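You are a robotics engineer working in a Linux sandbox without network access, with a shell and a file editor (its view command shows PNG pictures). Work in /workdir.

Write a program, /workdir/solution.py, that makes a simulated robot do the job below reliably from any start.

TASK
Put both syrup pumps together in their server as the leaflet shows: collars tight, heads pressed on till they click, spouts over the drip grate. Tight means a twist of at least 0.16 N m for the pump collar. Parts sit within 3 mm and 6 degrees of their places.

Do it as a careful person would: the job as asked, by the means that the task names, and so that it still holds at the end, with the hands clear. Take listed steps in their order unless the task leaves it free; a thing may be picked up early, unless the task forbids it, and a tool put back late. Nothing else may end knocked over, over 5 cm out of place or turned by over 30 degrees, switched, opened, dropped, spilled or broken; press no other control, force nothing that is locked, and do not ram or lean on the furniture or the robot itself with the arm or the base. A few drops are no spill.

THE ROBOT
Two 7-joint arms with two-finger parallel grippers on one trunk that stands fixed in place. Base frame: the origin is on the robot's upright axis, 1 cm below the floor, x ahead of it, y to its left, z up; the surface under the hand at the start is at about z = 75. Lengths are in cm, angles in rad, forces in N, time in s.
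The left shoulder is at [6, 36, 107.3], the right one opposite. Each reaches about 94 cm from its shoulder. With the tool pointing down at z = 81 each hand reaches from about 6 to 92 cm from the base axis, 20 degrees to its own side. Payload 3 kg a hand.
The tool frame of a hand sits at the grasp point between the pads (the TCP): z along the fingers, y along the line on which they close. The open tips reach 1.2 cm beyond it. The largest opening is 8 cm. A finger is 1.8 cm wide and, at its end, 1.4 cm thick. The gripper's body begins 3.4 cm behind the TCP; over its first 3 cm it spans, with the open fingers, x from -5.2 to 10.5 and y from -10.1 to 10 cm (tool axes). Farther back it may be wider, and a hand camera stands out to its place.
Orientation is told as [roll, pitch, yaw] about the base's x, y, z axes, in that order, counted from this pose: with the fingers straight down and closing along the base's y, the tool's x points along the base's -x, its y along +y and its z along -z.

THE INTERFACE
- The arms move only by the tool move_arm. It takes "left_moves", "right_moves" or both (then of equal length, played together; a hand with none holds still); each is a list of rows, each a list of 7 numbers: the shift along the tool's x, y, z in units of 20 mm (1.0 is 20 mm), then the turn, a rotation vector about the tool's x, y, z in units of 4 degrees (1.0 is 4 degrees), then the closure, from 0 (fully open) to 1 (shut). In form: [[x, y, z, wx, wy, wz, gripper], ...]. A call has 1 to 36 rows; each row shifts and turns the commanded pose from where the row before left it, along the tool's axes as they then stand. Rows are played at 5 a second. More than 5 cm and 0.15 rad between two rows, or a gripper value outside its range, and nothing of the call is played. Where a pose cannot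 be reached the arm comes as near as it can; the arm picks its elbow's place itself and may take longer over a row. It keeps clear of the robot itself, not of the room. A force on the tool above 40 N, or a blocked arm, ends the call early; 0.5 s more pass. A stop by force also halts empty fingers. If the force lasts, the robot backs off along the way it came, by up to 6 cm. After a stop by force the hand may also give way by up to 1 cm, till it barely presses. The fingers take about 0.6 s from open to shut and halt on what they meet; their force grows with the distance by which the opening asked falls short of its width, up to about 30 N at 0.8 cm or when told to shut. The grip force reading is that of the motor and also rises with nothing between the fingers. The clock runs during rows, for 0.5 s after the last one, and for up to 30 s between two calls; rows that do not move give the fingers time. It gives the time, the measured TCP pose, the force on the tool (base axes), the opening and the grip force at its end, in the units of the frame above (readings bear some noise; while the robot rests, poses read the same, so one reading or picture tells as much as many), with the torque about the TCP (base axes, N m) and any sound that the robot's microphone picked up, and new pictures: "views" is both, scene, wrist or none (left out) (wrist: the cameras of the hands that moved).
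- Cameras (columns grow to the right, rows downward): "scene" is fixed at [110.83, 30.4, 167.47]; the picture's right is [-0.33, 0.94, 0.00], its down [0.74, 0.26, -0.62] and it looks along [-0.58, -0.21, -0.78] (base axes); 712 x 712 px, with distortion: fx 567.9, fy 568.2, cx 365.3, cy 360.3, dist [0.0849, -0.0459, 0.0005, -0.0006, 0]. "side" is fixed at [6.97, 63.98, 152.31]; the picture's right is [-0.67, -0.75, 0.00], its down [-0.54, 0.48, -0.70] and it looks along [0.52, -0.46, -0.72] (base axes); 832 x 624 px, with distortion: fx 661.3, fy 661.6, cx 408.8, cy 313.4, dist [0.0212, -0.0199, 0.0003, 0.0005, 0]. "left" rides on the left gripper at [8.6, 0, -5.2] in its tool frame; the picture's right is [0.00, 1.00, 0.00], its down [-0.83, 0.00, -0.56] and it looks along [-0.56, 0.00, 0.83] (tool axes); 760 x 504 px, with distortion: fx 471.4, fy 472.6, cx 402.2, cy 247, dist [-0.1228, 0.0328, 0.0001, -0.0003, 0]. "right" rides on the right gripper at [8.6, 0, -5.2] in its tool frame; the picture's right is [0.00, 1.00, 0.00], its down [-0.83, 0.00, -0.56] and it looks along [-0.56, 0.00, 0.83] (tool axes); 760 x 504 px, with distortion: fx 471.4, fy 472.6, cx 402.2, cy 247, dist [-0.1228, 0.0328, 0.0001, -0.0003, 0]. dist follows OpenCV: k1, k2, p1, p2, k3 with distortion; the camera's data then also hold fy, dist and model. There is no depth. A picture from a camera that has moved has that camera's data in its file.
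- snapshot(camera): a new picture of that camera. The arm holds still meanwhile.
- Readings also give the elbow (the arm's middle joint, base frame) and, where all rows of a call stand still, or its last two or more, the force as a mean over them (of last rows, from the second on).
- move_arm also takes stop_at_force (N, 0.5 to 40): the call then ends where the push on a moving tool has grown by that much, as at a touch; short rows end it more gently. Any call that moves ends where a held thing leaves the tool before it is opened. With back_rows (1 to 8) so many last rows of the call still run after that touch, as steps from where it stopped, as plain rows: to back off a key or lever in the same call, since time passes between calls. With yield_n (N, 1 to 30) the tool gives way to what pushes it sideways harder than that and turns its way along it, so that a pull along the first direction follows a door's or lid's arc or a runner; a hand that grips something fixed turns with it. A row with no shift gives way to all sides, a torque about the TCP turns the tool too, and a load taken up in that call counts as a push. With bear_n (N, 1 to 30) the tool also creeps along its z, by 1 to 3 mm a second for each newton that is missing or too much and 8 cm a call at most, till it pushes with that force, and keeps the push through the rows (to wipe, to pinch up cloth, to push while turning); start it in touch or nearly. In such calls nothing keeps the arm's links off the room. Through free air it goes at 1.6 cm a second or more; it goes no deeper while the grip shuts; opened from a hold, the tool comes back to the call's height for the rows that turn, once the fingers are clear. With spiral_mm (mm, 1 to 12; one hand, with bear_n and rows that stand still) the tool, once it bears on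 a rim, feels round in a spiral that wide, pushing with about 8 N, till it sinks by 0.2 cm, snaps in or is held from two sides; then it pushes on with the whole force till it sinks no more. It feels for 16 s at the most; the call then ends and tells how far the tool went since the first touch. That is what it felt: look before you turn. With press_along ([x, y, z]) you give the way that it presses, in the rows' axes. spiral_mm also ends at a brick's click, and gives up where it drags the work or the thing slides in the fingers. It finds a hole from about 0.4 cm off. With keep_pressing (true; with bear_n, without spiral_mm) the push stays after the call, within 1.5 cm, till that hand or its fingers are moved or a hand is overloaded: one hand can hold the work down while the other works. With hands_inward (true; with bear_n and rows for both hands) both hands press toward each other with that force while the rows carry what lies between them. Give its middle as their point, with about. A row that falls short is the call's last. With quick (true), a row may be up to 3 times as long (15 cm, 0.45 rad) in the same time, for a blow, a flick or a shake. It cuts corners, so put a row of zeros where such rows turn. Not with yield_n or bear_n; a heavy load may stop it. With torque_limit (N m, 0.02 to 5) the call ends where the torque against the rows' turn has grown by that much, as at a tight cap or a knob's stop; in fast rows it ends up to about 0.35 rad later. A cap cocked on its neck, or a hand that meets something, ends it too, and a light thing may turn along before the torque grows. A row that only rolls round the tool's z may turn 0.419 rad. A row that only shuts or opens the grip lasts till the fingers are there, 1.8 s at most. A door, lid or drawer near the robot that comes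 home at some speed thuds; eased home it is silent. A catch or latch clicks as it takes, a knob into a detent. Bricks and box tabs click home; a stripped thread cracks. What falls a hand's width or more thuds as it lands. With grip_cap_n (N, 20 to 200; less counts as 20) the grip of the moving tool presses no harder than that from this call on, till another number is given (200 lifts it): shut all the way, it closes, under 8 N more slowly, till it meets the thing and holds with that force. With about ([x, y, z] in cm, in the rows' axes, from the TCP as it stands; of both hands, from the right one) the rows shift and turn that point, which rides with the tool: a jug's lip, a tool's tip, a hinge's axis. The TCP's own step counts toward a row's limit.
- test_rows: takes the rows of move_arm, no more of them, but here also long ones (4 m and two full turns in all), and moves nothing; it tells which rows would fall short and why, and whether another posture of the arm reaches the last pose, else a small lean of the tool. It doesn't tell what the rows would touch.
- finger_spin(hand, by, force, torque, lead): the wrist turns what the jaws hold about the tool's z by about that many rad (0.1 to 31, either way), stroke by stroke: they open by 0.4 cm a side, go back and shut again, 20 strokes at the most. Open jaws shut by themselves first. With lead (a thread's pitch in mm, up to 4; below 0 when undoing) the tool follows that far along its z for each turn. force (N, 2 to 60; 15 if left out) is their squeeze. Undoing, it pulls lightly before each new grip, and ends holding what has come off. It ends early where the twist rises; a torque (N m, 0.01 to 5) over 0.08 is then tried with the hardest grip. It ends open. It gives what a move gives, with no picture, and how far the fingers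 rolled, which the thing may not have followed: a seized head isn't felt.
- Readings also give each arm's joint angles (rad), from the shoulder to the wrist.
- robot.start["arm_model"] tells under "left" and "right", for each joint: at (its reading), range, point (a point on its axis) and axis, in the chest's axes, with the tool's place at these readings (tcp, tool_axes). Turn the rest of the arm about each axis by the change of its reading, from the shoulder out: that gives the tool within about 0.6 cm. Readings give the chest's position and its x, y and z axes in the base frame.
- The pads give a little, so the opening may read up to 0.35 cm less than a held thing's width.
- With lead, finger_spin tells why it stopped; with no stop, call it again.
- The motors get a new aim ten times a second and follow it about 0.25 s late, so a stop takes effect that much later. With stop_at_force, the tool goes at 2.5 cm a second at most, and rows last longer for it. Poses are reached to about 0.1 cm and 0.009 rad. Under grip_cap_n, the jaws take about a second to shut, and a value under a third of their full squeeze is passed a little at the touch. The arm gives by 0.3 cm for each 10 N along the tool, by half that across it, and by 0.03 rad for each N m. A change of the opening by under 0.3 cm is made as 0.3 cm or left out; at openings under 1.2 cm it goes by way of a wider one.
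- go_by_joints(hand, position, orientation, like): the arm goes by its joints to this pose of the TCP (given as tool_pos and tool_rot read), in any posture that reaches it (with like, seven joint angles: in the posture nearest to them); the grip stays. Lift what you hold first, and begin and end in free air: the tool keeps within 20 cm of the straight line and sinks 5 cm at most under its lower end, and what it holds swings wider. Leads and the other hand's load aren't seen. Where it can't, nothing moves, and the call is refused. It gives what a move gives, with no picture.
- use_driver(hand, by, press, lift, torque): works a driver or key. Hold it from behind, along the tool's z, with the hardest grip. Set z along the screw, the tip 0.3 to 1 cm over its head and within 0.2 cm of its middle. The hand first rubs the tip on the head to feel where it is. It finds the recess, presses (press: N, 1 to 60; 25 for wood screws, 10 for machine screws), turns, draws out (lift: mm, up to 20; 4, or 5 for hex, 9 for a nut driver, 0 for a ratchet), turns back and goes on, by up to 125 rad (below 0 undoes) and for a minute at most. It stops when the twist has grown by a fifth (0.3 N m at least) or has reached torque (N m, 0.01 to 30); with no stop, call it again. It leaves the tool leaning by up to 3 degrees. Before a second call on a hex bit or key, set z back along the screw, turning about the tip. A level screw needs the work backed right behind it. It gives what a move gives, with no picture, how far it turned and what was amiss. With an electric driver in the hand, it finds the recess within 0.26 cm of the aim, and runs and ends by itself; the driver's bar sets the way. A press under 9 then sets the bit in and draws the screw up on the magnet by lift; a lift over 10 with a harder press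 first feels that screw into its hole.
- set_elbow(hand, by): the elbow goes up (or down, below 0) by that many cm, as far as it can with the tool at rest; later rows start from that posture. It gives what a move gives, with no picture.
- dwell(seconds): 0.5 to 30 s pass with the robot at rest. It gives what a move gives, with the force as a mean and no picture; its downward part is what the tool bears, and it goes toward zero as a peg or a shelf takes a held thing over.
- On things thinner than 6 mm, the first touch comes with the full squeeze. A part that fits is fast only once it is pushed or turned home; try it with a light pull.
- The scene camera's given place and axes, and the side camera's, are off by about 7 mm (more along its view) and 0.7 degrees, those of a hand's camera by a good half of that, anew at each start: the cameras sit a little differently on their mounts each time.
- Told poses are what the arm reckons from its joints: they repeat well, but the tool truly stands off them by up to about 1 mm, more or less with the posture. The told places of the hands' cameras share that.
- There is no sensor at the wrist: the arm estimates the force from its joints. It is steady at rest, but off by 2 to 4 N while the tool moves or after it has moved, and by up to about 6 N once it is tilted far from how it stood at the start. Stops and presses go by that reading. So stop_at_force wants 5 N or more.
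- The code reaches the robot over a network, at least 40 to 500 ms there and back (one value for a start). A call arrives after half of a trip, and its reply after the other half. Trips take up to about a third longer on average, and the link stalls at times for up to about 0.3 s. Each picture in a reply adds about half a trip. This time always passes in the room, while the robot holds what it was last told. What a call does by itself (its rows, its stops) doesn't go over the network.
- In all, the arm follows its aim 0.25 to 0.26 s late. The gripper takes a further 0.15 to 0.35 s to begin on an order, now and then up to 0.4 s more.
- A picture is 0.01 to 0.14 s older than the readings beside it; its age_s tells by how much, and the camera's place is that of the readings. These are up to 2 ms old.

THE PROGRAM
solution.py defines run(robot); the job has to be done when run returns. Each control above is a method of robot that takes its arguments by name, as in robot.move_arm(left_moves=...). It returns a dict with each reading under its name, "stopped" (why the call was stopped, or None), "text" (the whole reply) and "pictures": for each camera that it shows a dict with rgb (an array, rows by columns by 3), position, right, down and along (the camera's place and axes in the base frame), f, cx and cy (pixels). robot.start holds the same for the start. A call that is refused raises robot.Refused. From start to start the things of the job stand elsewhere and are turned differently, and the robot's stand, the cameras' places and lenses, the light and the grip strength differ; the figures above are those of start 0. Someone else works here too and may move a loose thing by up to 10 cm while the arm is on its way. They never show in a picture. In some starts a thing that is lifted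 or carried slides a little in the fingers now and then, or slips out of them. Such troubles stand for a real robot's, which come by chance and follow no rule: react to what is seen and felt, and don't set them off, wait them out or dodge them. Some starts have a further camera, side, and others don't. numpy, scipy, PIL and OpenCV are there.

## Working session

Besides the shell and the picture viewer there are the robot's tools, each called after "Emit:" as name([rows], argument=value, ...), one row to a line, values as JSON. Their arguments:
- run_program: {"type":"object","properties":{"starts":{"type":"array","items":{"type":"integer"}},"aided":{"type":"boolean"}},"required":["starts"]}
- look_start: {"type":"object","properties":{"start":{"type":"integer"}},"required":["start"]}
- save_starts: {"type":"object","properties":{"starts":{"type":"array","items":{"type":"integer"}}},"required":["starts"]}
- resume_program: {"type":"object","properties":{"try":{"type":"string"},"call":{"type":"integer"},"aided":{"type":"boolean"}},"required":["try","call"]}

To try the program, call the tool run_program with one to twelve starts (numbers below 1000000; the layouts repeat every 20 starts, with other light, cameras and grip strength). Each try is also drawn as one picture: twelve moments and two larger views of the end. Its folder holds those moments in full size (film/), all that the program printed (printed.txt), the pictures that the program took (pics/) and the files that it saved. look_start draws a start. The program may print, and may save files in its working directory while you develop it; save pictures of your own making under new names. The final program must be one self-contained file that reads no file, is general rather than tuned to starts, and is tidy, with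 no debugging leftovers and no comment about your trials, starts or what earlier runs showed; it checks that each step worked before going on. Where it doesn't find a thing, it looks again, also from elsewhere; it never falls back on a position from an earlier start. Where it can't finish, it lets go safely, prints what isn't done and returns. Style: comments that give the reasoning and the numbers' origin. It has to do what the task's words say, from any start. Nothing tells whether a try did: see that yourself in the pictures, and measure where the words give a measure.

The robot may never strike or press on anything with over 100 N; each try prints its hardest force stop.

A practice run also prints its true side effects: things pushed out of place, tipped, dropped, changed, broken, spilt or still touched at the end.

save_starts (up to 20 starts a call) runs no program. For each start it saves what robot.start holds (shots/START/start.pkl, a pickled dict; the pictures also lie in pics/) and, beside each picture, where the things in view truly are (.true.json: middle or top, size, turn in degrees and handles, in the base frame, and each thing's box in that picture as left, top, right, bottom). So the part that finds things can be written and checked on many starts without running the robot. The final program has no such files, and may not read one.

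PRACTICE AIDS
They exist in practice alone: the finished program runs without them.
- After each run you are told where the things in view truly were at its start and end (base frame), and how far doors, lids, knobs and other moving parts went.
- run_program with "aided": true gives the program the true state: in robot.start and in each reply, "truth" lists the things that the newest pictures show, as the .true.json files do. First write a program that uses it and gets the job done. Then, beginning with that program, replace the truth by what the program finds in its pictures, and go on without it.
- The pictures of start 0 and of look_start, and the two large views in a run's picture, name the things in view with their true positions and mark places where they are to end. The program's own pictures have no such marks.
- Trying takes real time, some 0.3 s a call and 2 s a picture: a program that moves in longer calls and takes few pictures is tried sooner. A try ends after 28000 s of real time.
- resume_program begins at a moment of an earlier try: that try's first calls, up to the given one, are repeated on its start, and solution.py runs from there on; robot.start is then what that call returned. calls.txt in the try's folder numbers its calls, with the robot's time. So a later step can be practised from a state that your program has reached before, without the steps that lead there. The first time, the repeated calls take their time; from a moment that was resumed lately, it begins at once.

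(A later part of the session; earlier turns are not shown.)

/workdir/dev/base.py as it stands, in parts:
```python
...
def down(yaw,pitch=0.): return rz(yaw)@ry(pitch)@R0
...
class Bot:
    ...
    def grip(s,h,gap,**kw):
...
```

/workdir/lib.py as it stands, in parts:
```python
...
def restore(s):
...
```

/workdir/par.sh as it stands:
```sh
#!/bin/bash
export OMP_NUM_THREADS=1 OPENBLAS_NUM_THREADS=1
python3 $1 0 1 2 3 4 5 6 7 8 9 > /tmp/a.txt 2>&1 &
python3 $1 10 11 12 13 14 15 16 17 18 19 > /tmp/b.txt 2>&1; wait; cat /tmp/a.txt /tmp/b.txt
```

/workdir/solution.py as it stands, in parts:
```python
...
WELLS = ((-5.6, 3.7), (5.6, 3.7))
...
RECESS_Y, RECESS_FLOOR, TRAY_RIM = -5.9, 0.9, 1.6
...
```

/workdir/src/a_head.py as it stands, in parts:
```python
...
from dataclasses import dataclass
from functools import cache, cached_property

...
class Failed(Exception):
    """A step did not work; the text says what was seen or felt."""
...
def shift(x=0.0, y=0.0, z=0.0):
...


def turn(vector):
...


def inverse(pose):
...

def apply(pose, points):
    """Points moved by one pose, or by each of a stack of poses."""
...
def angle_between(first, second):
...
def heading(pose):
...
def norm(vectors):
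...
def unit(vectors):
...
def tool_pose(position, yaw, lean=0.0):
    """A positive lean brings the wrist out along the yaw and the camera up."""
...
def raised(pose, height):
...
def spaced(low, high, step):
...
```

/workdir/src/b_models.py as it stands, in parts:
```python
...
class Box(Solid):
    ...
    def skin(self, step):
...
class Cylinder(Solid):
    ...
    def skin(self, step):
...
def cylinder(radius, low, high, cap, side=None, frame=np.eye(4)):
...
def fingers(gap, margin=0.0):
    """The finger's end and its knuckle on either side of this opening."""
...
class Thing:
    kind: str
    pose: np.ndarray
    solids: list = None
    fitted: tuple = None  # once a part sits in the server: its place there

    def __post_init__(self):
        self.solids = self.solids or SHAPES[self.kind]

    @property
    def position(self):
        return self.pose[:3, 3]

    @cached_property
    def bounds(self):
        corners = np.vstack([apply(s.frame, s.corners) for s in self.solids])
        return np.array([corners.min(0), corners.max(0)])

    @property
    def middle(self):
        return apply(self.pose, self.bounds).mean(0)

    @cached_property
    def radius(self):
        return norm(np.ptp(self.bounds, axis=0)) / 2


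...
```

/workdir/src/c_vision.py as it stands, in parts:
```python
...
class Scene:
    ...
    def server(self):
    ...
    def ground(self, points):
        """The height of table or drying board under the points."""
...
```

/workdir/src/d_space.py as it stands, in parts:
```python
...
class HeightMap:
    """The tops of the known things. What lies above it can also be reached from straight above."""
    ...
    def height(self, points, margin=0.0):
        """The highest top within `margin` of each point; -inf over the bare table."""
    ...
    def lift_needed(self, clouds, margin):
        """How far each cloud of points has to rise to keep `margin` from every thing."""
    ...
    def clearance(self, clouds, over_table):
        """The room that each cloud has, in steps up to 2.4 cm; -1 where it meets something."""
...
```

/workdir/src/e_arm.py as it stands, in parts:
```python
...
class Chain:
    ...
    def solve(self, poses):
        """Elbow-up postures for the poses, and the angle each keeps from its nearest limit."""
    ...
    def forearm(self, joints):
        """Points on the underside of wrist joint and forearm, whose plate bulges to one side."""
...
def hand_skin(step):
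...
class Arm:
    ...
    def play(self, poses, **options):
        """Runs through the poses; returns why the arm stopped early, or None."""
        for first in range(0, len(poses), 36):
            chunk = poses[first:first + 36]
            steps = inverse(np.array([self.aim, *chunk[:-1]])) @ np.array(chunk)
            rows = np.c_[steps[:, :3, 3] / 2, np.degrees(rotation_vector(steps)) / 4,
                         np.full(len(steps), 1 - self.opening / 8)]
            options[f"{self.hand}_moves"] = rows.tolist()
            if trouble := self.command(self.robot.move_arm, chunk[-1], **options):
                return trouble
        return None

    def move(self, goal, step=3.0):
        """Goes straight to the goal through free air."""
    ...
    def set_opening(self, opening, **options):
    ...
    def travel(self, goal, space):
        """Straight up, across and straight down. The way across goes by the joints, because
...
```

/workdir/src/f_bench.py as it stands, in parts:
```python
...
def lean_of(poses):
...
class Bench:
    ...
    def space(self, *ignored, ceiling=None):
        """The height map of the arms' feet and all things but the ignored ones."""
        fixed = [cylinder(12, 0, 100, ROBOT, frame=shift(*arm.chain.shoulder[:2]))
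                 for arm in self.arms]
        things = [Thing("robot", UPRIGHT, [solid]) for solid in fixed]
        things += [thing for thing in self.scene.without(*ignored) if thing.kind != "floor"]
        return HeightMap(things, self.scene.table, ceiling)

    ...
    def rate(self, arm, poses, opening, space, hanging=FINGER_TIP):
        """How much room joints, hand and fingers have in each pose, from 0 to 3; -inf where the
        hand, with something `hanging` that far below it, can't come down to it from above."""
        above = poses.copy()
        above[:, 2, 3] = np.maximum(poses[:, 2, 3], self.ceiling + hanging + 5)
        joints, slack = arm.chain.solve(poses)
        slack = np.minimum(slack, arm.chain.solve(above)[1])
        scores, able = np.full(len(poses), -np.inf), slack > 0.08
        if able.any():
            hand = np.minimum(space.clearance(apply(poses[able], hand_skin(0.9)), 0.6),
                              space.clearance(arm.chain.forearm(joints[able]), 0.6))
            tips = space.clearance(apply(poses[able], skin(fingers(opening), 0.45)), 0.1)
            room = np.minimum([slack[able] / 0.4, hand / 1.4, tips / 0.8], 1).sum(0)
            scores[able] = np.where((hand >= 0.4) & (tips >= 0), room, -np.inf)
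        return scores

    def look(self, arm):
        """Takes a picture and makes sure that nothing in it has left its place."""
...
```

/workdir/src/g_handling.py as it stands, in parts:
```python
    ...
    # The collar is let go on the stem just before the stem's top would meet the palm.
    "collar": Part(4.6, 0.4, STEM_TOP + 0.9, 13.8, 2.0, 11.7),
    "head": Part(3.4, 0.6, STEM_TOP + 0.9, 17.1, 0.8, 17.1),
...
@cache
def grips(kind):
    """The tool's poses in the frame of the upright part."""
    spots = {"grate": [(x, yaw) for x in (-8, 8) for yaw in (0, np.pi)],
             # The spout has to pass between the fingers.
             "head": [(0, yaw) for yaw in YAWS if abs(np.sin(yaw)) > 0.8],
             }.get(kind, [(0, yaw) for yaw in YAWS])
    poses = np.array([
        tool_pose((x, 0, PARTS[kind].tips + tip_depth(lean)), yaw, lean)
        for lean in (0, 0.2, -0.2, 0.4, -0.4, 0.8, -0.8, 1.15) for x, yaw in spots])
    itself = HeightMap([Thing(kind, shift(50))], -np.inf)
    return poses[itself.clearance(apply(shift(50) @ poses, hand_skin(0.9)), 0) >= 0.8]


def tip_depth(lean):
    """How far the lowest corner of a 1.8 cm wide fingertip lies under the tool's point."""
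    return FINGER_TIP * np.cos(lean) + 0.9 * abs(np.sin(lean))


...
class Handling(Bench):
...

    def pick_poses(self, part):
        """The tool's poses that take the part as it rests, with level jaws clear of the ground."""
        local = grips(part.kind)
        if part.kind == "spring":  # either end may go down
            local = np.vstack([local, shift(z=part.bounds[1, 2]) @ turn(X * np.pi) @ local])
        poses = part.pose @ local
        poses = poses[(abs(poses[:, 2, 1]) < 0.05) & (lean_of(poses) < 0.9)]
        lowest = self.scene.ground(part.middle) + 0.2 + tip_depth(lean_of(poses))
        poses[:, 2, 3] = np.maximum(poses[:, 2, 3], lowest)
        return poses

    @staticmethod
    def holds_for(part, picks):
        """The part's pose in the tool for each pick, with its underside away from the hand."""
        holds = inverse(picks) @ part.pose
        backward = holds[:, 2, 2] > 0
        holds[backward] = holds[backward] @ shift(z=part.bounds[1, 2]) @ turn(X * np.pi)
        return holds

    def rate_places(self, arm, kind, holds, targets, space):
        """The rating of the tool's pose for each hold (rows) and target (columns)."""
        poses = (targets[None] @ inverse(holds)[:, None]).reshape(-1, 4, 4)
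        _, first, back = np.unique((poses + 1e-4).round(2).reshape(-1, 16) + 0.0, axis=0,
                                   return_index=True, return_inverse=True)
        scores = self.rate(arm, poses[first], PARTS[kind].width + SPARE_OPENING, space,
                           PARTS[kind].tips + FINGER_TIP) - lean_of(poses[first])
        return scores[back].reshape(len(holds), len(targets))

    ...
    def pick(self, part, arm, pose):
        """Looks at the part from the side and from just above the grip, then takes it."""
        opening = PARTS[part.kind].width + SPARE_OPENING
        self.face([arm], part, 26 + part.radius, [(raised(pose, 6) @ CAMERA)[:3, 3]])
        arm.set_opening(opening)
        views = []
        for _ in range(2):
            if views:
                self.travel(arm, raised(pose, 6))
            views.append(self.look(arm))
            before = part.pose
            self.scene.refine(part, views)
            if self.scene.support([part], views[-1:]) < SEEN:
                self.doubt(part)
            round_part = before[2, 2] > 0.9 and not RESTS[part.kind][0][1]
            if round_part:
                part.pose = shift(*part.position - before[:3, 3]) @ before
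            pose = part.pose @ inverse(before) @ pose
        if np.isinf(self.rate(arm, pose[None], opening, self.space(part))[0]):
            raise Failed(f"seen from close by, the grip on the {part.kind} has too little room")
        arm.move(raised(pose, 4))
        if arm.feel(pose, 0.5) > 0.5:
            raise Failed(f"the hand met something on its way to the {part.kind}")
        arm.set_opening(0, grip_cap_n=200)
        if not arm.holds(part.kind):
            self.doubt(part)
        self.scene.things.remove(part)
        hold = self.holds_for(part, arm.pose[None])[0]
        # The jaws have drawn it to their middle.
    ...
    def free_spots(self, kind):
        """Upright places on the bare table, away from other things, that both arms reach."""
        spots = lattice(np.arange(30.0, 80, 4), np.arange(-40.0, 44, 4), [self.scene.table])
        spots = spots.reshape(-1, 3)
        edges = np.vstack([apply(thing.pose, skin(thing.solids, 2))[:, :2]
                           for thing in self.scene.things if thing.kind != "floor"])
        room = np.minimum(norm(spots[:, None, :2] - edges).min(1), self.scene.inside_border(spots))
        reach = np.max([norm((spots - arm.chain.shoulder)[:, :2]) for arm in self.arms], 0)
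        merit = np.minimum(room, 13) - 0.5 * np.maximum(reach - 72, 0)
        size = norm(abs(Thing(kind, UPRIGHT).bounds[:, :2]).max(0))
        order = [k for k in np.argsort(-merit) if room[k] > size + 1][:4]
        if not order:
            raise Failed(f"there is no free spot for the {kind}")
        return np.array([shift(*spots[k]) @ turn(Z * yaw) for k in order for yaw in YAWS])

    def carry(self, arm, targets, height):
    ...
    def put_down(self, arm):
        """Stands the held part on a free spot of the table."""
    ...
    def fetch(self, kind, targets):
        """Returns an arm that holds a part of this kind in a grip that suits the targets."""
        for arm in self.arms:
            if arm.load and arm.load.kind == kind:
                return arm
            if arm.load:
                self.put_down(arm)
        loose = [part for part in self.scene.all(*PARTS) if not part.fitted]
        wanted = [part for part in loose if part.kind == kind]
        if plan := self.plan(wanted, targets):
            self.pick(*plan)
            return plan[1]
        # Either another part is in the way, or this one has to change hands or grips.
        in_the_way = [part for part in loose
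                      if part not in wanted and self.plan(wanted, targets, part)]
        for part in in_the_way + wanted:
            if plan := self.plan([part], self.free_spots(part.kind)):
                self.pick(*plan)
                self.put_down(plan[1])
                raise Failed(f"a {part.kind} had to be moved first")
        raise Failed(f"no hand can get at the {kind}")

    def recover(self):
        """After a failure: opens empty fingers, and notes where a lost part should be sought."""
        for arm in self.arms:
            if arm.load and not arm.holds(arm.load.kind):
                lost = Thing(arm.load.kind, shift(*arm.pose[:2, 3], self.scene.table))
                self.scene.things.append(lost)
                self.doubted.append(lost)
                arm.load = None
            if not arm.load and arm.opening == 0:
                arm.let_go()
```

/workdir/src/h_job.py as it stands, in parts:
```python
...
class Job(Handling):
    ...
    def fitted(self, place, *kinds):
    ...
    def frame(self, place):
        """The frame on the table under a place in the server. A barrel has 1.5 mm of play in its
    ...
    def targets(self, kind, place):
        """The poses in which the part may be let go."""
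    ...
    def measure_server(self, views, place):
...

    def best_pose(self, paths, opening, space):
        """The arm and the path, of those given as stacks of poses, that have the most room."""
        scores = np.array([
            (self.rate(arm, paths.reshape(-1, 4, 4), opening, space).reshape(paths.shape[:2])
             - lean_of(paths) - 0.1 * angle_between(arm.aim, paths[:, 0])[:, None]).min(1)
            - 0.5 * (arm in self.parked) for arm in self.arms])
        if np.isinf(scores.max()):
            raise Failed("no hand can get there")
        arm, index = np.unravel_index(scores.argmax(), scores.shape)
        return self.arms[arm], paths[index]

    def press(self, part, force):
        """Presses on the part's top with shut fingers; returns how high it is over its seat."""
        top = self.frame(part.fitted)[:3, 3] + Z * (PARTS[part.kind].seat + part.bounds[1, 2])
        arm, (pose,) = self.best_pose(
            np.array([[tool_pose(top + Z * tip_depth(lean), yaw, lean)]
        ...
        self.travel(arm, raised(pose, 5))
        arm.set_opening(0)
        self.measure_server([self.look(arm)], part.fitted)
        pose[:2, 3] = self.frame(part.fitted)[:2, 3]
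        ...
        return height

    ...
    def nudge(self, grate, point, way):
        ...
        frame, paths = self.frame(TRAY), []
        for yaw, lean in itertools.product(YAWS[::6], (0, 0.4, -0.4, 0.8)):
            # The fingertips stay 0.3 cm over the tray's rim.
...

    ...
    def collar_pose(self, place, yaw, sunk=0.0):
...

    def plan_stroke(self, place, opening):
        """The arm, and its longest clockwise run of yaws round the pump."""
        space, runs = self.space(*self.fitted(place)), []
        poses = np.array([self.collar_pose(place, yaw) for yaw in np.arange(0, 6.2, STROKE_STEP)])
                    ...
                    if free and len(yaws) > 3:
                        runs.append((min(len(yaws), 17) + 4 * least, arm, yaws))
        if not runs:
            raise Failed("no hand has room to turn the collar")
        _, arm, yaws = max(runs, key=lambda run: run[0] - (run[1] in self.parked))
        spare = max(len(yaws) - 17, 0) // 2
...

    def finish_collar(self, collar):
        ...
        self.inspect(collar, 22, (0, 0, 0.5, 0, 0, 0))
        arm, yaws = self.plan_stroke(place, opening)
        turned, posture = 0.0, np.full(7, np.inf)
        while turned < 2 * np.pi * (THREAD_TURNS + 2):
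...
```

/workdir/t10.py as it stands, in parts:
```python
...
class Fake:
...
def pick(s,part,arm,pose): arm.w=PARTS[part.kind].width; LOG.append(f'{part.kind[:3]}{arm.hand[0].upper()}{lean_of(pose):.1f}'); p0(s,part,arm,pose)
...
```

```bash
cd /workdir && cat > ed.py <<'E'
import glob
def _f(n): return glob.glob(f'/workdir/src/{n}_*.py')[0]
def sub(n,a,b,count=1):
    p=_f(n); s=open(p).read(); assert s.count(a)>=1,('missing',a[:70]); assert count==0 or s.count(a)==count,('many',a[:70]); open(p,'w').write(s.replace(a,b))
def between(n,a,z,b):
    """replace from the start of a up to (not including) z"""
    p=_f(n); s=open(p).read(); i=s.index(a); j=s.index(z,i+1) if z else len(s); open(p,'w').write(s[:i]+b+s[j:])
E
python3 - <<'E'
from ed import *
between('g','    poses = np.array([\n        tool_pose((x, 0','def tip_depth','''    return np.array([tool_pose((x, 0, PARTS[kind].tips + tip_depth(lean)), yaw, lean)
                     for lean in (*LEANS, 1.15) for x, yaw in spots])


''')
sub('g','''

@cache
def grips''','''LEANS = (0, 0.2, -0.2, 0.4, -0.4, 0.8, -0.8)


@cache
def grips''')
between('g','    def pick_poses','    def rate_places','''    def pick_poses(self, part):
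        """The tool's poses that take the part as it rests, with level jaws clear of the ground."""
        poses = part.pose @ grips(part.kind)
        if part.kind == "spring":
            poses = np.vstack([poses, part.pose @ END_FOR_END @ grips(part.kind)])
        if part.lies:  # across its middle, good only for laying it somewhere else
            bearing = np.arctan2(*part.pose[1::-1, 2])
            poses = np.vstack([poses, [tool_pose(part.middle, bearing + yaw, lean)
                                       for yaw in (0, np.pi) for lean in LEANS]])
        poses = poses[(abs(poses[:, 2, 1]) < 0.05) & (lean_of(poses) < 0.9)]
        lowest = self.scene.ground(part.middle) + 0.2 + tip_depth(lean_of(poses))
        poses[:, 2, 3] = np.maximum(poses[:, 2, 3], lowest)
        itself = HeightMap([part], self.scene.table)
        return poses[itself.lift_needed(apply(poses, hand_skin(0.9)), 0.8) <= 0]

    @staticmethod
    def holds_for(part, picks):
        """The part's pose in the tool for each pick; a spring's free end is to go down."""
        holds = inverse(picks) @ part.pose
        if part.kind == "spring":
            holds[holds[:, 2, 2] > 0] @= END_FOR_END
        return holds

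''')
sub('g','LEANS = (0,','END_FOR_END = shift(z=4.5) @ turn(X * np.pi)  # a spring is the same either way up\nLEANS = (0,')
sub('b','''    @cached_property
    def bounds''','''    @property
    def lies(self):
        return abs(self.pose[2, 2]) < 0.7

    @cached_property
    def bounds''')
sub('g','''            round_part = before[2, 2] > 0.9 and not RESTS[part.kind][0][1]
            if round_part:
                part.pose = shift(*part.position - before[:3, 3]) @ before
''','')
sub('g','''        """Upright places on the bare table, away from other things, that both arms reach."""''','''        """Poses on the bare table, away from other things, where both arms reach the part.
        Upright ones come first; a lying part's top points to the robot, for the next grip."""''')
sub('g','''        return np.array([shift(*spots[k]) @ turn(Z * yaw) for k in order for yaw in YAWS])
''','''        poses = np.array([shift(*spots[k]) @ turn(Z * yaw) @ rest
                          for rest, _ in RESTS[kind] for k in order for yaw in YAWS])
        poses = poses[(poses[:, 2, 2] > 0.9) | (poses[:, 0, 2] < -0.6)]
        return np.vstack([poses, poses[poses[:, 2, 2] < 0.9] @ turn(Z * np.pi)])
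''')
sub('g','Upright ones come first; a lying','A lying')
between('g','        loose = [part for part in self.scene.all(*PARTS) if not part.fitted]','    def recover','''        wanted = [part for part in self.scene.all(kind) if not part.fitted]
        near = [part.middle for part in wanted] + [targets[0, :3, 3]]
        plan = (self.plan(wanted, targets)
                or self.with_room(partial(self.plan, wanted, targets), near, wanted))
        if plan:
            self.pick(*plan)
            return plan[1]
        # No grip serves both ends of the way, so the part has to change hands or grips.
        if plan := self.with_room(partial(self.plan, wanted, self.free_spots(kind)), near, wanted):
            self.pick(*plan)
            self.put_down(plan[1])
            raise Failed(f"the {kind} was put down to be taken anew")
        raise Failed(f"no hand can get at the {kind}")

    def with_room(self, planner, near, needed=()):
        """What the planner finds, once the loose parts near these points that stand in its way
        are moved aside; None if that wouldn't help. The planner takes the things to ignore."""
        loose = sorted((part for part in self.scene.all(*PARTS)
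                        if not part.fitted and part not in needed),
                       key=lambda part: norm(part.middle - near).min() - part.radius)[:5]
        if plan := planner():
            return plan
        if not planner(*loose):
            return None
        for part in loose[::-1]:
            others = [other for other in loose if other is not part]
            if planner(*others):
                loose = others
        for part in loose:
            if plan := self.plan([part], self.free_spots(part.kind)):
                self.pick(*plan)
                self.put_down(plan[1])
        return planner()

''')
sub('g','''        plan = (self.plan(wanted, targets)
                or self.with_room(partial(self.plan, wanted, targets), near, wanted))
        if plan:
''','''        if plan := self.with_room(partial(self.plan, wanted, targets), near, wanted):
''')
sub('a','import cache, cached_property','import cache, cached_property, partial')
sub('f','''        slack = np.minimum(slack, arm.chain.solve(above)[1])
''','''        for higher in (above, (poses + above) / 2):
            slack = np.minimum(slack, arm.chain.solve(higher)[1])
''')
between('g','        if np.isinf(self.rate(arm, pose[None]','        arm.move(raised(pose, 4))','''        if norm((pose - planned)[:3, 3]) > 0.3 and np.isinf(
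                self.rate(arm, pose[None], opening, self.space(part))[0]):
            raise Failed(f"seen from close by, the grip on the {part.kind} has too little room")
''')
sub('g','''        views = []
        for _ in range(2):''','''        views, planned = [], pose
        for _ in range(2):''')
between('h','    def best_pose','    def press','''    def best_path(self, paths, *ignored):
        """The arm and the path of poses that leave its shut hand the most room, or None."""
        space = self.space(*ignored)
        scores = np.array([
            (self.rate(arm, paths.reshape(-1, 4, 4), 0, space).reshape(paths.shape[:2])
             - lean_of(paths) - 0.1 * angle_between(arm.aim, paths[:, 0])[:, None]).min(1)
            - 0.5 * (arm in self.parked) for arm in self.arms])
        arm, index = np.unravel_index(scores.argmax(), scores.shape)
        return (self.arms[arm], paths[index]) if np.isfinite(scores.max()) else None

    def approach_shut(self, part, paths):
        """Brings shut fingers to 5 cm over the start of the best of the paths to the part."""
        plan = self.with_room(partial(self.best_path, np.array(paths), part), [paths[0][0][:3, 3]])
        if not plan:
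            raise Failed(f"no hand has room to push the {part.kind}")
        arm, path = plan
        self.travel(arm, raised(path[0], 5))
        arm.set_opening(0)
        return arm, path

''')
between('h','        arm, (pose,) = self.best_pose(','        self.measure_server([self.look(arm)], part.fitted)','''        arm, (pose,) = self.approach_shut(part, [[tool_pose(top + Z * tip_depth(lean), yaw, lean)]
                                                 for lean in (0, 0.6, -0.6) for yaw in YAWS])
''')
between('h','        for yaw, lean in itertools.product(YAWS[::6]','        self.look(arm)\n','''        for yaw, lean in itertools.product(YAWS, LEANS):
            # The fingertips stay 0.3 cm over the tray's rim, and their foremost spot pushes.
            pose = tool_pose((0, 0, TRAY_RIM + 0.3 + tip_depth(lean)), yaw, lean)
            tips = apply(pose, skin(fingers(0)[::2], 0.2))
            tips = tips[tips[:, 2] < TRAY_RIM + 1.8, :2]
            foremost = tips[tips @ unit(way) > (tips @ unit(way)).max() - 0.05].mean(0)
            paths.append([frame @ shift(*point - foremost + unit(way) * along) @ pose
                          for along in spaced(-1.5, norm(way), 2)])
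        arm, path = self.approach_shut(grate, paths)
''')
sub('h','''    def plan_stroke(self, place, opening):
        """The arm, and its longest clockwise run of yaws round the pump."""
        space, runs = self.space(*self.fitted(place)), []''','''    def plan_stroke(self, place, opening, *ignored):
        """The arm, and its longest clockwise run of yaws round the pump, or None."""
        space, runs = self.space(*self.fitted(place), *ignored), []''')
sub('h','''            raise Failed("no hand has room to turn the collar")
''','''            return None
''')
sub('h','''        arm, yaws = self.plan_stroke(place, opening)
''','''        plan = self.with_room(partial(self.plan_stroke, place, opening), [collar.middle])
        if not plan:
            raise Failed("no hand has room to turn the collar")
        arm, yaws = plan
''')
sub('g','STEM_TOP + 0.9, 13.8,','STEM_TOP + 0.9, 14.0,')
E
./par.sh t10.py | grep -v -e stroke -e Both | uniq | cut -c1-200
```

```text
0 graR0.2 barL0.0 barL0.0 balR0.0 balR0.0 sprL0.0 sprL0.0 pluR0.0 pluR0.0 colR0.0 [l11] colL0.2 [l14] heaR0.0 heaL0.2 309 calls 16 s
head: the head was put down to be taken anew
1 graL0.2 barL0.0 barL0.2 balL0.0 balL0.2 sprL0.0 sprL0.0 pluR0.0 pluR0.0 colR0.0 [l18] colR0.0 [l14] heaL0.0 heaL0.8 heaR0.0 322 calls 18 s
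grate: no hand can get at the grate
Stopped: the grate could not be fitted. Not done: grate, barrel, barrel, ball, ball, spring, spring, plunger, plunger, collar, collar, head, head.
2  21 calls 4 s
3 graR0.4 barL0.0 barL0.2 balR0.0 balR0.2 sprR0.0 sprR0.0 pluR0.0 pluR0.2 colR0.0 [l9] colL0.0 [r12] heaR0.0 heaR0.2 309 calls 16 s
4 graL0.4 barL0.0 barL0.0 balL0.0 balL0.0 sprL0.0 sprR0.4 pluL0.0 pluR0.0 colL0.0 [l16] colL0.2 [l17] heaL0.2 heaL0.2 308 calls 18 s
plunger: the plunger was put down to be taken anew
5 graR0.4 barL0.0 barL0.0 balL0.0 balL0.0 sprR0.0 sprR0.2 pluR0.2 pluR0.0 heaR0.2 pluR0.9 colL0.0 [r15] colL0.2 [r17] heaL0.0 heaR0.2 337 calls 22 s
6 barL0.0 graL0.2 barL0.0 barL0.0 balL0.0 balR0.4 sprR0.0 sprL0.0 pluL0.0 pluL0.2 colL0.0 [l15] colL0.8 [l17] heaR0.0 heaL0.2 329 calls 24 s
7 graR0.4 barL0.0 barL0.0 balR0.2 balR0.2 sprL0.0 sprR0.4 pluR0.0 pluL0.0 colL0.0 [l14] colL0.0 [l16] heaR0.0 heaR0.2 306 calls 21 s
8 graR0.2 barL0.0 barL0.0 balR0.2 balR0.0 sprR0.0 sprR0.0 pluL0.0 pluR0.2 colR0.0 [r17] colR0.0 [r15] heaR0.0 heaL0.2 322 calls 20 s
9 graL0.4 barL0.0 barL0.0 balL0.0 balR0.0 sprL0.0 sprL0.0 pluL0.0 pluR0.2 colL0.0 [l16] colL0.0 [l16] heaL0.2 heaR0.2 302 calls 18 s
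10 graR0.2 barL0.0 barL0.0 barL0.0 balL0.0 balR0.0 sprL0.0 sprR0.2 pluR0.0 pluL0.0 colR0.0 [l17] colL0.2 [l18] heaR0.0 heaL0.4 341 calls 24 s
11 graL0.4 barL0.0 barL0.2 balL0.0 balL0.2 sprL0.0 pluL0.0 sprL0.4 pluL0.0 pluL0.2 colL0.0 [l7] colL0.8 [l4] heaL0.2 heaL0.4 303 calls 20 s
12 graL0.4 barL0.0 barL0.0 balL0.0 balL0.0 sprL0.0 sprR0.0 pluR0.0 pluR0.0 colL0.0 [l16] colL0.2 [l17] heaR0.0 heaL0.2 317 calls 17 s
head: no hand can get at the head
Stopped: the head could not be fitted. Not done: head, head.
13 graR0.2 barL0.0 barL0.0 balL0.0 balL0.2 sprL0.0 sprL0.0 pluL0.0 pluR0.0 colR0.0 [l14] colL0.0 [l17] 257 calls 22 s
14 graR0.2 barL0.0 barL0.0 balL0.0 balR0.0 sprR0.0 sprL0.0 pluR0.0 pluR0.0 colL0.0 [l13] colL0.2 [l16] heaR0.0 heaL0.2 307 calls 19 s
15 graR0.4 barL0.0 barL0.0 balL0.2 balR0.4 sprR0.4 pluL0.0 sprR0.4 pluR0.0 pluL0.0 colL0.0 [l14] colR0.2 [l15] heaR0.0 heaL0.2 335 calls 26 s
16 graR0.2 barL0.0 barL0.0 balL0.0 balR0.0 sprR0.2 sprR0.2 pluL0.0 pluR0.2 colR0.0 [l13] colR0.4 [l13] heaR0.0 heaL0.0 308 calls 21 s
plunger: the plunger was put down to be taken anew
17 graL0.4 barL0.0 barL0.0 balL0.0 balR0.8 sprL0.0 sprR0.4 pluR0.0 pluL0.4 pluR0.9 colR0.0 [l15] colR0.0 [l14] heaR0.0 heaL0.2 333 calls 21 s
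18 graR0.2 barR0.0 barL0.0 balL0.2 balR0.2 sprL0.0 sprL0.0 pluR0.0 pluR0.0 colR0.0 [r11] colR0.0 [l16] heaL0.0 heaL0.2 308 calls 18 s
head: the head was put down to be taken anew
19 graR0.4 barL0.0 barL0.0 balL0.0 balL0.2 sprL0.0 sprR0.0 pluL0.0 pluL0.2 colL0.0 [l18] colL0.2 [r15] heaR0.2 heaL0.8 heaR0.2 330 calls 19 s
```

```bash
cd /workdir && cat > t11.py <<'E'
from t10 import *
def why(job,poses,opening,space,hang,arms=(0,1)):
    for arm in [job.arms[k] for k in arms]:
        above=poses.copy(); above[:,2,3]=job.ceiling+hang+5; q,sl=arm.chain.solve(poses); ab=arm.chain.solve(above)[1]
        h=space.clearance(apply(poses,hand_skin(.9)),.6); f=space.clearance(arm.chain.forearm(q),.6); t=space.clearance(apply(poses,skin(fingers(opening),.45)),.1)
        c=lambda a,lo:''.join('x' if v<lo else str(min(9,int(v*10))) for v in a)
        print(arm.hand,'\n slack',c(sl,.0),'\n above',c(ab,.0),'\n hand ',c(h,0),'\n fore ',c(f,0),'\n tips ',c(t,0))
def setup(s):
    d,cams,V,sc=restore(s); job=Job(Fake(d)); job.scene=sc; return job,sc
if __name__=='__main__':
    job,sc=setup(2); p=sc.all('grate')[0]; print(p.position,sc.server.position,heading(sc.server.pose)); P=job.pick_poses(p); why(job,P,6.9,job.space(p),1.6)
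    for a in job.arms: print(np.isfinite(job.rate_places(a,'grate',job.holds_for(p,P),job.targets('grate',TRAY),job.space(p))).sum(1))
    job,sc=setup(13); sc.things=[t for t in sc.things if t.kind not in PARTS or t.kind=='head']+[Thing('plunger',raised(job.frame(WELLS[0]),9.75))]
    for p in sc.all('head'): print(p.position); why(job,job.pick_poses(p),4.7,job.space(p),1.8)
    job,sc=setup(11); sc.things=[t for t in sc.things if t.kind not in PARTS]+[Thing(k,raised(job.frame(w),PARTS[k].seat),fitted=w) for w in WELLS for k in('barrel','plunger')]
    for w in WELLS: print(job.frame(w)[:2,3]); why(job,np.array([job.collar_pose(w,y) for y in np.arange(0,6.2,.13)]),5.9,job.space(*job.fitted(w)),1.2,[0])
E
python3 t11.py | cut -c1-200
```

```text
[28.2  21.26 73.88] [49.58 10.12 73.88] 1.6352631773178201
left 
 slack xxxxx2xx2xxxx3x03x6030 
 above x1xxx2xx10xxx3xx1x6x2x 
 hand  xxxxxxx8xx8xxxx9xxxxxx 
 fore  99xx49xx98xx999x999292 
 tips  9999999999999999999999
right 
 slack 3x5x5x8x1x308x6x20xx5x 
 above 6x8x8x9x4x6x9x6x30xx5x 
 hand  xxxxxxx8xx8xxxx9xxxxxx 
 fore  99xx99xx99xx99xx9x9x9x 
 tips  9999999999999999999999
[0 0 0 0 0 1 1 0 0 0 0 0 0 1 1 0 0 0 1 1 0 0]
[0 0 0 0 0 1 1 0 1 0 0 1 0 1 1 0 1 1 1 1 0 0]
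[26.93 36.15 74.48]
left 
 slack xxxxxxxxxxxxxxxxxxxxxxxxxxxxxx000xxx0000xxxxx000xx1100x1100x 
 above xxxxxxxxxxxxxxxxxxxxxxxxxxxxxx0xxxxxxx00xxxxx0xxxx10xxx10xxx 
 hand  xxxxxxxxxxxxxxxxxxx4xxxx4xxxxx0xxxxxxxx9xxxx90xxxx0xxxxxxxxx 
 fore  xxxxxxxxxx9999xxxxxxxxxxx9999x99999xxxxxxxxxx999999999099990 
 tips  999999999999999999999999999999999999999999999999994899948999
right 
 slack 66666631xx2223443xx044556221xxxxxxx11xx311235xxxxxxxxxxxxxxx 
 above 66666631xxxx023630xx88888xx0xxxxxxx52xx155568xxxxxxxxxxxxxxx 
 hand  xxxxxxxxxxxxxxxxxxx4xxxx4xxxxx0xxxxxxxx9xxxx90xxxx0xxxxxxxxx 
 fore  xxxxxxxxxxxxxxxxxxxxxxxxxxxxxxxxxxxxxxxxxxxxxxxxxxxxxxxxxxxx 
 tips  999999999999999999999999999999999999999999999999994899948999
[24.94 42.72 74.48]
left 
 slack xxxxxxxxxxxxxxxxxxxxxxxxxxxxxxxxxxx000000000xxxxxxxxxxxxxxx 
 above xxxxxxxxxxxxxxxx00xxx00xxxxxxxxxxxx011100110xxxxxxxxxxxxxxx 
 hand  99999xxxxxxxxxxxxxx099999xxxxxxxxxx422489999xxxxxxxxxxxxxxx 
 fore  xxxxxxxxxxxxxxxxxxx0xxxx0xxxxxxxxxxx8999x899xxxxxxxxxxxxxxx 
 tips  4x0084x008400082x0292x02940008820x42x0492x49820x4820x0820x0
right 
 slack xxxxxxxxxxx0234xxxxxxxxxxx0234x2454xxxxxxxxxx2454x2542x1222 
 above xxxxxxxxxxx0234xxxxxxxxxxx0234x3567xxxxxxxxxx3567x4753x3453 
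 hand  99999xxxxxxxxxxxxxx099999xxxxxxxxxx422489999xxxxxxxxxxxxxxx 
 fore  xxxxxxxxxxxxxxxxx94xxx92xxxxxxxxxxxxx9xxxxxxxxxxxxxxx8xxxx8 
 tips  4x0084x008400082x0292x02940008820x42x0492x49820x4820x0820x0
[81.42 31.98]
left 
 slack xxxxxxxxxx14578776xxxxxxxx123456787653xxxxxxxxxx 
 above xxxxxxxxxx03567654xxxxx000124567887642xxxxxxxxxx 
 hand  xx0489999999999999999999999940xxxx044844448840xx 
 fore  999999999999999999999999999999999999999999999999 
 tips  888888888888888888888888888888888888888888888888
[86.21 21.85]
left 
 slack xxxxxxxxxxxx03555xxxxxxx0123466542xxxxxxxxxxxxxx 
 above xxxxxxxxxxxxx3543xxxxx111234576542xxxxxxxxxxxxxx 
 hand  99982xxxxx044844448840xxxx0289999999999999999999 
 fore  982x99999999999999999999999999999999999999999999 
 tips  888888888888888888888888888888888888888888888888
```

```bash
cd /workdir && python3 - <<'E'
from ed import *
sub('g','0.4, -0.4, 0.8, -0.8)','0.4, -0.4, 0.6, -0.6, 0.8, -0.8)')
sub('g','for x in (-8, 8)','for x in (-8, 0, 8)')
sub('f','cylinder(12, 0, 100','cylinder(8, 0, 100')
sub('f','slack > 0.08','slack > 0.06')
sub('h','min(len(yaws), 17) + 4 * least','min(len(yaws) - 1, 16) * (1 + least / 3)')
E
./par.sh t10.py | grep -v -e stroke -e Both | uniq | cut -c1-200
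```

```text
0 graR0.2 barL0.0 barL0.0 balR0.0 balR0.0 sprL0.0 sprL0.0 pluR0.0 pluR0.0 colR0.0 [l13] colL0.2 [l16] heaR0.0 heaL0.2 308 calls 19 s
1 graL0.2 barL0.0 barL0.2 balL0.0 balL0.2 sprL0.0 sprL0.0 pluR0.0 pluR0.0 colR0.0 [l18] colR0.0 [r15] heaL0.0 heaR0.0 305 calls 20 s
grate: no hand can get at the grate
Stopped: the grate could not be fitted. Not done: grate, barrel, barrel, ball, ball, spring, spring, plunger, plunger, collar, collar, head, head.
2  21 calls 6 s
3 graR0.4 barL0.0 barL0.2 balR0.0 balR0.2 sprR0.0 sprR0.0 pluR0.0 pluR0.2 colR0.0 [l10] colL0.0 [r12] heaR0.0 heaR0.2 309 calls 18 s
4 graL0.4 barL0.0 barL0.0 balL0.0 balL0.0 sprL0.0 sprL0.6 pluL0.0 pluR0.0 colL0.0 [l16] colL0.2 [l17] heaL0.2 heaL0.2 302 calls 19 s
plunger: the plunger was put down to be taken anew
5 graR0.4 barL0.0 barL0.0 balL0.0 balL0.0 sprR0.0 sprR0.2 pluR0.2 pluR0.0 heaR0.2 pluR0.9 colL0.0 [r15] colL0.2 [r17] heaL0.0 heaR0.2 337 calls 21 s
6 barL0.0 graL0.2 barL0.0 barL0.0 balL0.0 balR0.4 sprR0.0 sprL0.0 pluL0.0 pluL0.2 colL0.0 [l15] colL0.6 [l17] heaR0.0 heaL0.2 329 calls 23 s
7 graR0.4 barL0.0 barL0.0 balR0.2 balR0.2 sprL0.0 sprR0.4 pluR0.0 pluL0.0 colL0.0 [l14] colL0.0 [l16] heaR0.0 heaR0.2 306 calls 19 s
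8 graR0.2 barL0.0 barL0.0 balR0.2 balR0.0 sprR0.0 sprR0.0 pluL0.0 pluR0.2 colR0.0 [r17] colR0.0 [r15] heaR0.0 heaL0.2 321 calls 19 s
9 graL0.4 barL0.0 barL0.0 balL0.0 balR0.0 sprL0.0 sprL0.0 pluL0.0 pluR0.2 colL0.0 [l16] colL0.0 [l16] heaL0.2 heaR0.2 302 calls 18 s
10 graR0.2 barL0.0 barL0.0 barL0.0 balL0.0 balR0.0 sprL0.0 sprR0.2 pluR0.0 pluL0.0 colR0.0 [l17] colL0.2 [l18] heaR0.0 heaL0.4 341 calls 30 s
11 graL0.4 barL0.0 barL0.2 balL0.0 balL0.2 sprL0.0 pluL0.0 sprL0.4 pluL0.0 pluL0.2 colL0.0 [l7] colL0.8 [l6] heaL0.2 heaL0.4 303 calls 23 s
12 graL0.4 barL0.0 barL0.0 balL0.0 balL0.0 sprL0.0 sprR0.0 pluR0.0 pluR0.0 colL0.0 [l16] colL0.2 [l17] heaR0.0 heaL0.2 317 calls 18 s
13 graR0.2 barL0.0 barL0.0 balL0.0 balL0.2 sprL0.0 sprL0.0 pluL0.0 pluR0.0 colR0.0 [l14] colL0.0 [l17] heaR0.4 heaL0.6 306 calls 18 s
14 graR0.2 barL0.0 barL0.0 balL0.0 balR0.0 sprR0.0 sprL0.0 pluR0.0 pluR0.0 colL0.0 [l13] colL0.2 [l16] heaR0.0 heaR0.4 304 calls 18 s
15 graR0.4 barL0.0 barL0.0 balL0.0 balR0.4 sprR0.4 pluL0.0 sprR0.4 pluR0.0 pluL0.0 colL0.0 [l14] colR0.2 [l17] heaR0.0 heaL0.2 335 calls 24 s
16 graR0.2 barL0.0 barL0.0 balL0.0 balR0.0 sprR0.2 sprR0.2 pluL0.0 pluR0.2 colR0.0 [r14] colL0.2 [r13] heaR0.0 heaL0.0 315 calls 19 s
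plunger: the plunger was put down to be taken anew
17 graL0.4 barL0.0 barL0.0 balL0.0 balL0.0 sprL0.0 sprR0.4 pluR0.0 pluL0.4 pluR0.9 colR0.0 [l15] colR0.0 [l14] heaR0.0 heaL0.2 326 calls 21 s
18 graR0.2 barR0.0 barL0.0 balL0.2 balR0.2 sprL0.0 sprL0.0 pluR0.0 pluR0.0 colR0.0 [r13] colR0.0 [l16] heaL0.0 heaL0.2 308 calls 18 s
19 graR0.2 barL0.0 barL0.0 balL0.0 balL0.2 sprL0.0 sprR0.0 pluL0.0 pluL0.2 colL0.0 [l18] colL0.2 [r18] heaR0.0 heaR0.2 308 calls 19 s
```

```bash
cd /workdir && cat > t12.py <<'E'
from t11 import *
job,sc=setup(2); p=sc.all('grate')[0]; P=job.pick_poses(p); why(job,P,6.9,job.space(p),1.6)
print([(t.kind,t.position[:2].round().tolist()) for t in sc.things if norm(t.position-p.position)<25], job.arms[0].chain.shoulder)
for T in P[:6]:
    pts=apply(T,hand_skin(.9)); sp=job.space(p); k=(sp.height(pts)-pts[:,2]).argmax(); print(T[:3,3],pts[k],sp.height(pts)[k])
E
python3 t12.py | cut -c1-400
```

```text
left 
 slack xxxxxxx2x1xx2x1xxxx3x1x03xx5x3x13x6030 
 above x1xxxxx2x0xx10xxxxx3x1xx1xx4x2x02x6x2x 
 hand  xx4499xx9x99xxx999xx9xx9xxxx9xx8xxxxxx 
 fore  9999xx99x9xx999xxx99999999999999999999 
 tips  99999999999999999999999999999999999999
right 
 slack 3x4x5x5x7x8x1x2x308x8x6x209x7x2x30xx5x 
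 above 6x7x8x8x9x9x4x5x6x9x9x6x309x8x3x30xx5x 
 hand  xx4499xx9x99xxx999xx9xx9xxxx9xx8xxxxxx 
 fore  9999999999x999999x9999x99x9949x99x9x9x 
 tips  99999999999999999999999999999999999999
[('server', [50.0, 10.0]), ('grate', [28.0, 21.0]), ('head', [25.0, 36.0]), ('collar', [44.0, 30.0]), ('plunger', [31.0, -1.0]), ('plunger', [33.0, 7.0]), ('ball', [25.0, 6.0])] [  6.    36.01 107.32]
[30.61 13.63 75.48] [39.74 18.61 78.93] 85.07703
[30.61 13.63 75.48] [40.1  14.53 78.93] 85.07703
[28.2  21.26 75.48] [37.33 26.24 81.48] -inf
[28.2  21.26 75.48] [19.08 16.28 81.48] -inf
[25.79 28.89 75.48] [25.75 34.33 79.98] 76.677025
[25.79 28.89 75.48] [23.73 36.92 81.03] 76.677025
```

```bash
cd /workdir && cat > t12.py <<'E'
from t11 import *
job,sc=setup(2); p=sc.all('grate')[0]; P=job.pick_poses(p); F=job.free_spots('grate'); print(F[::24,:3,3])
a=job.arms[1]; print(job.rate(a,P,6.9,job.space(p)))
H=job.holds_for(p,P); print(job.rate_places(a,'grate',H[4:5],F,job.space(p)).max(),job.plan([p],F))
why(job,job.targets('grate',TRAY)@inverse(H[4]),6.9,job.space(p),1.6,[1])
E
python3 t12.py | cut -c1-300
```

```text
[[74.   20.   73.88]
 [74.   24.   73.88]
 [78.   20.   73.88]
 [78.   24.   73.88]]
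[-inf -inf 2.29 -inf 3.   -inf -inf -inf 3.   -inf -inf -inf -inf -inf -inf -inf 2.9  -inf -inf -inf 3.   -inf -inf -inf -inf -inf -inf -inf 2.29 -inf -inf -inf -inf -inf -inf -inf -inf -inf]
-inf None
right 
 slack 6x4x 
 above 9x4x 
 hand  x0xx 
 fore  9999 
 tips  x9xx
```

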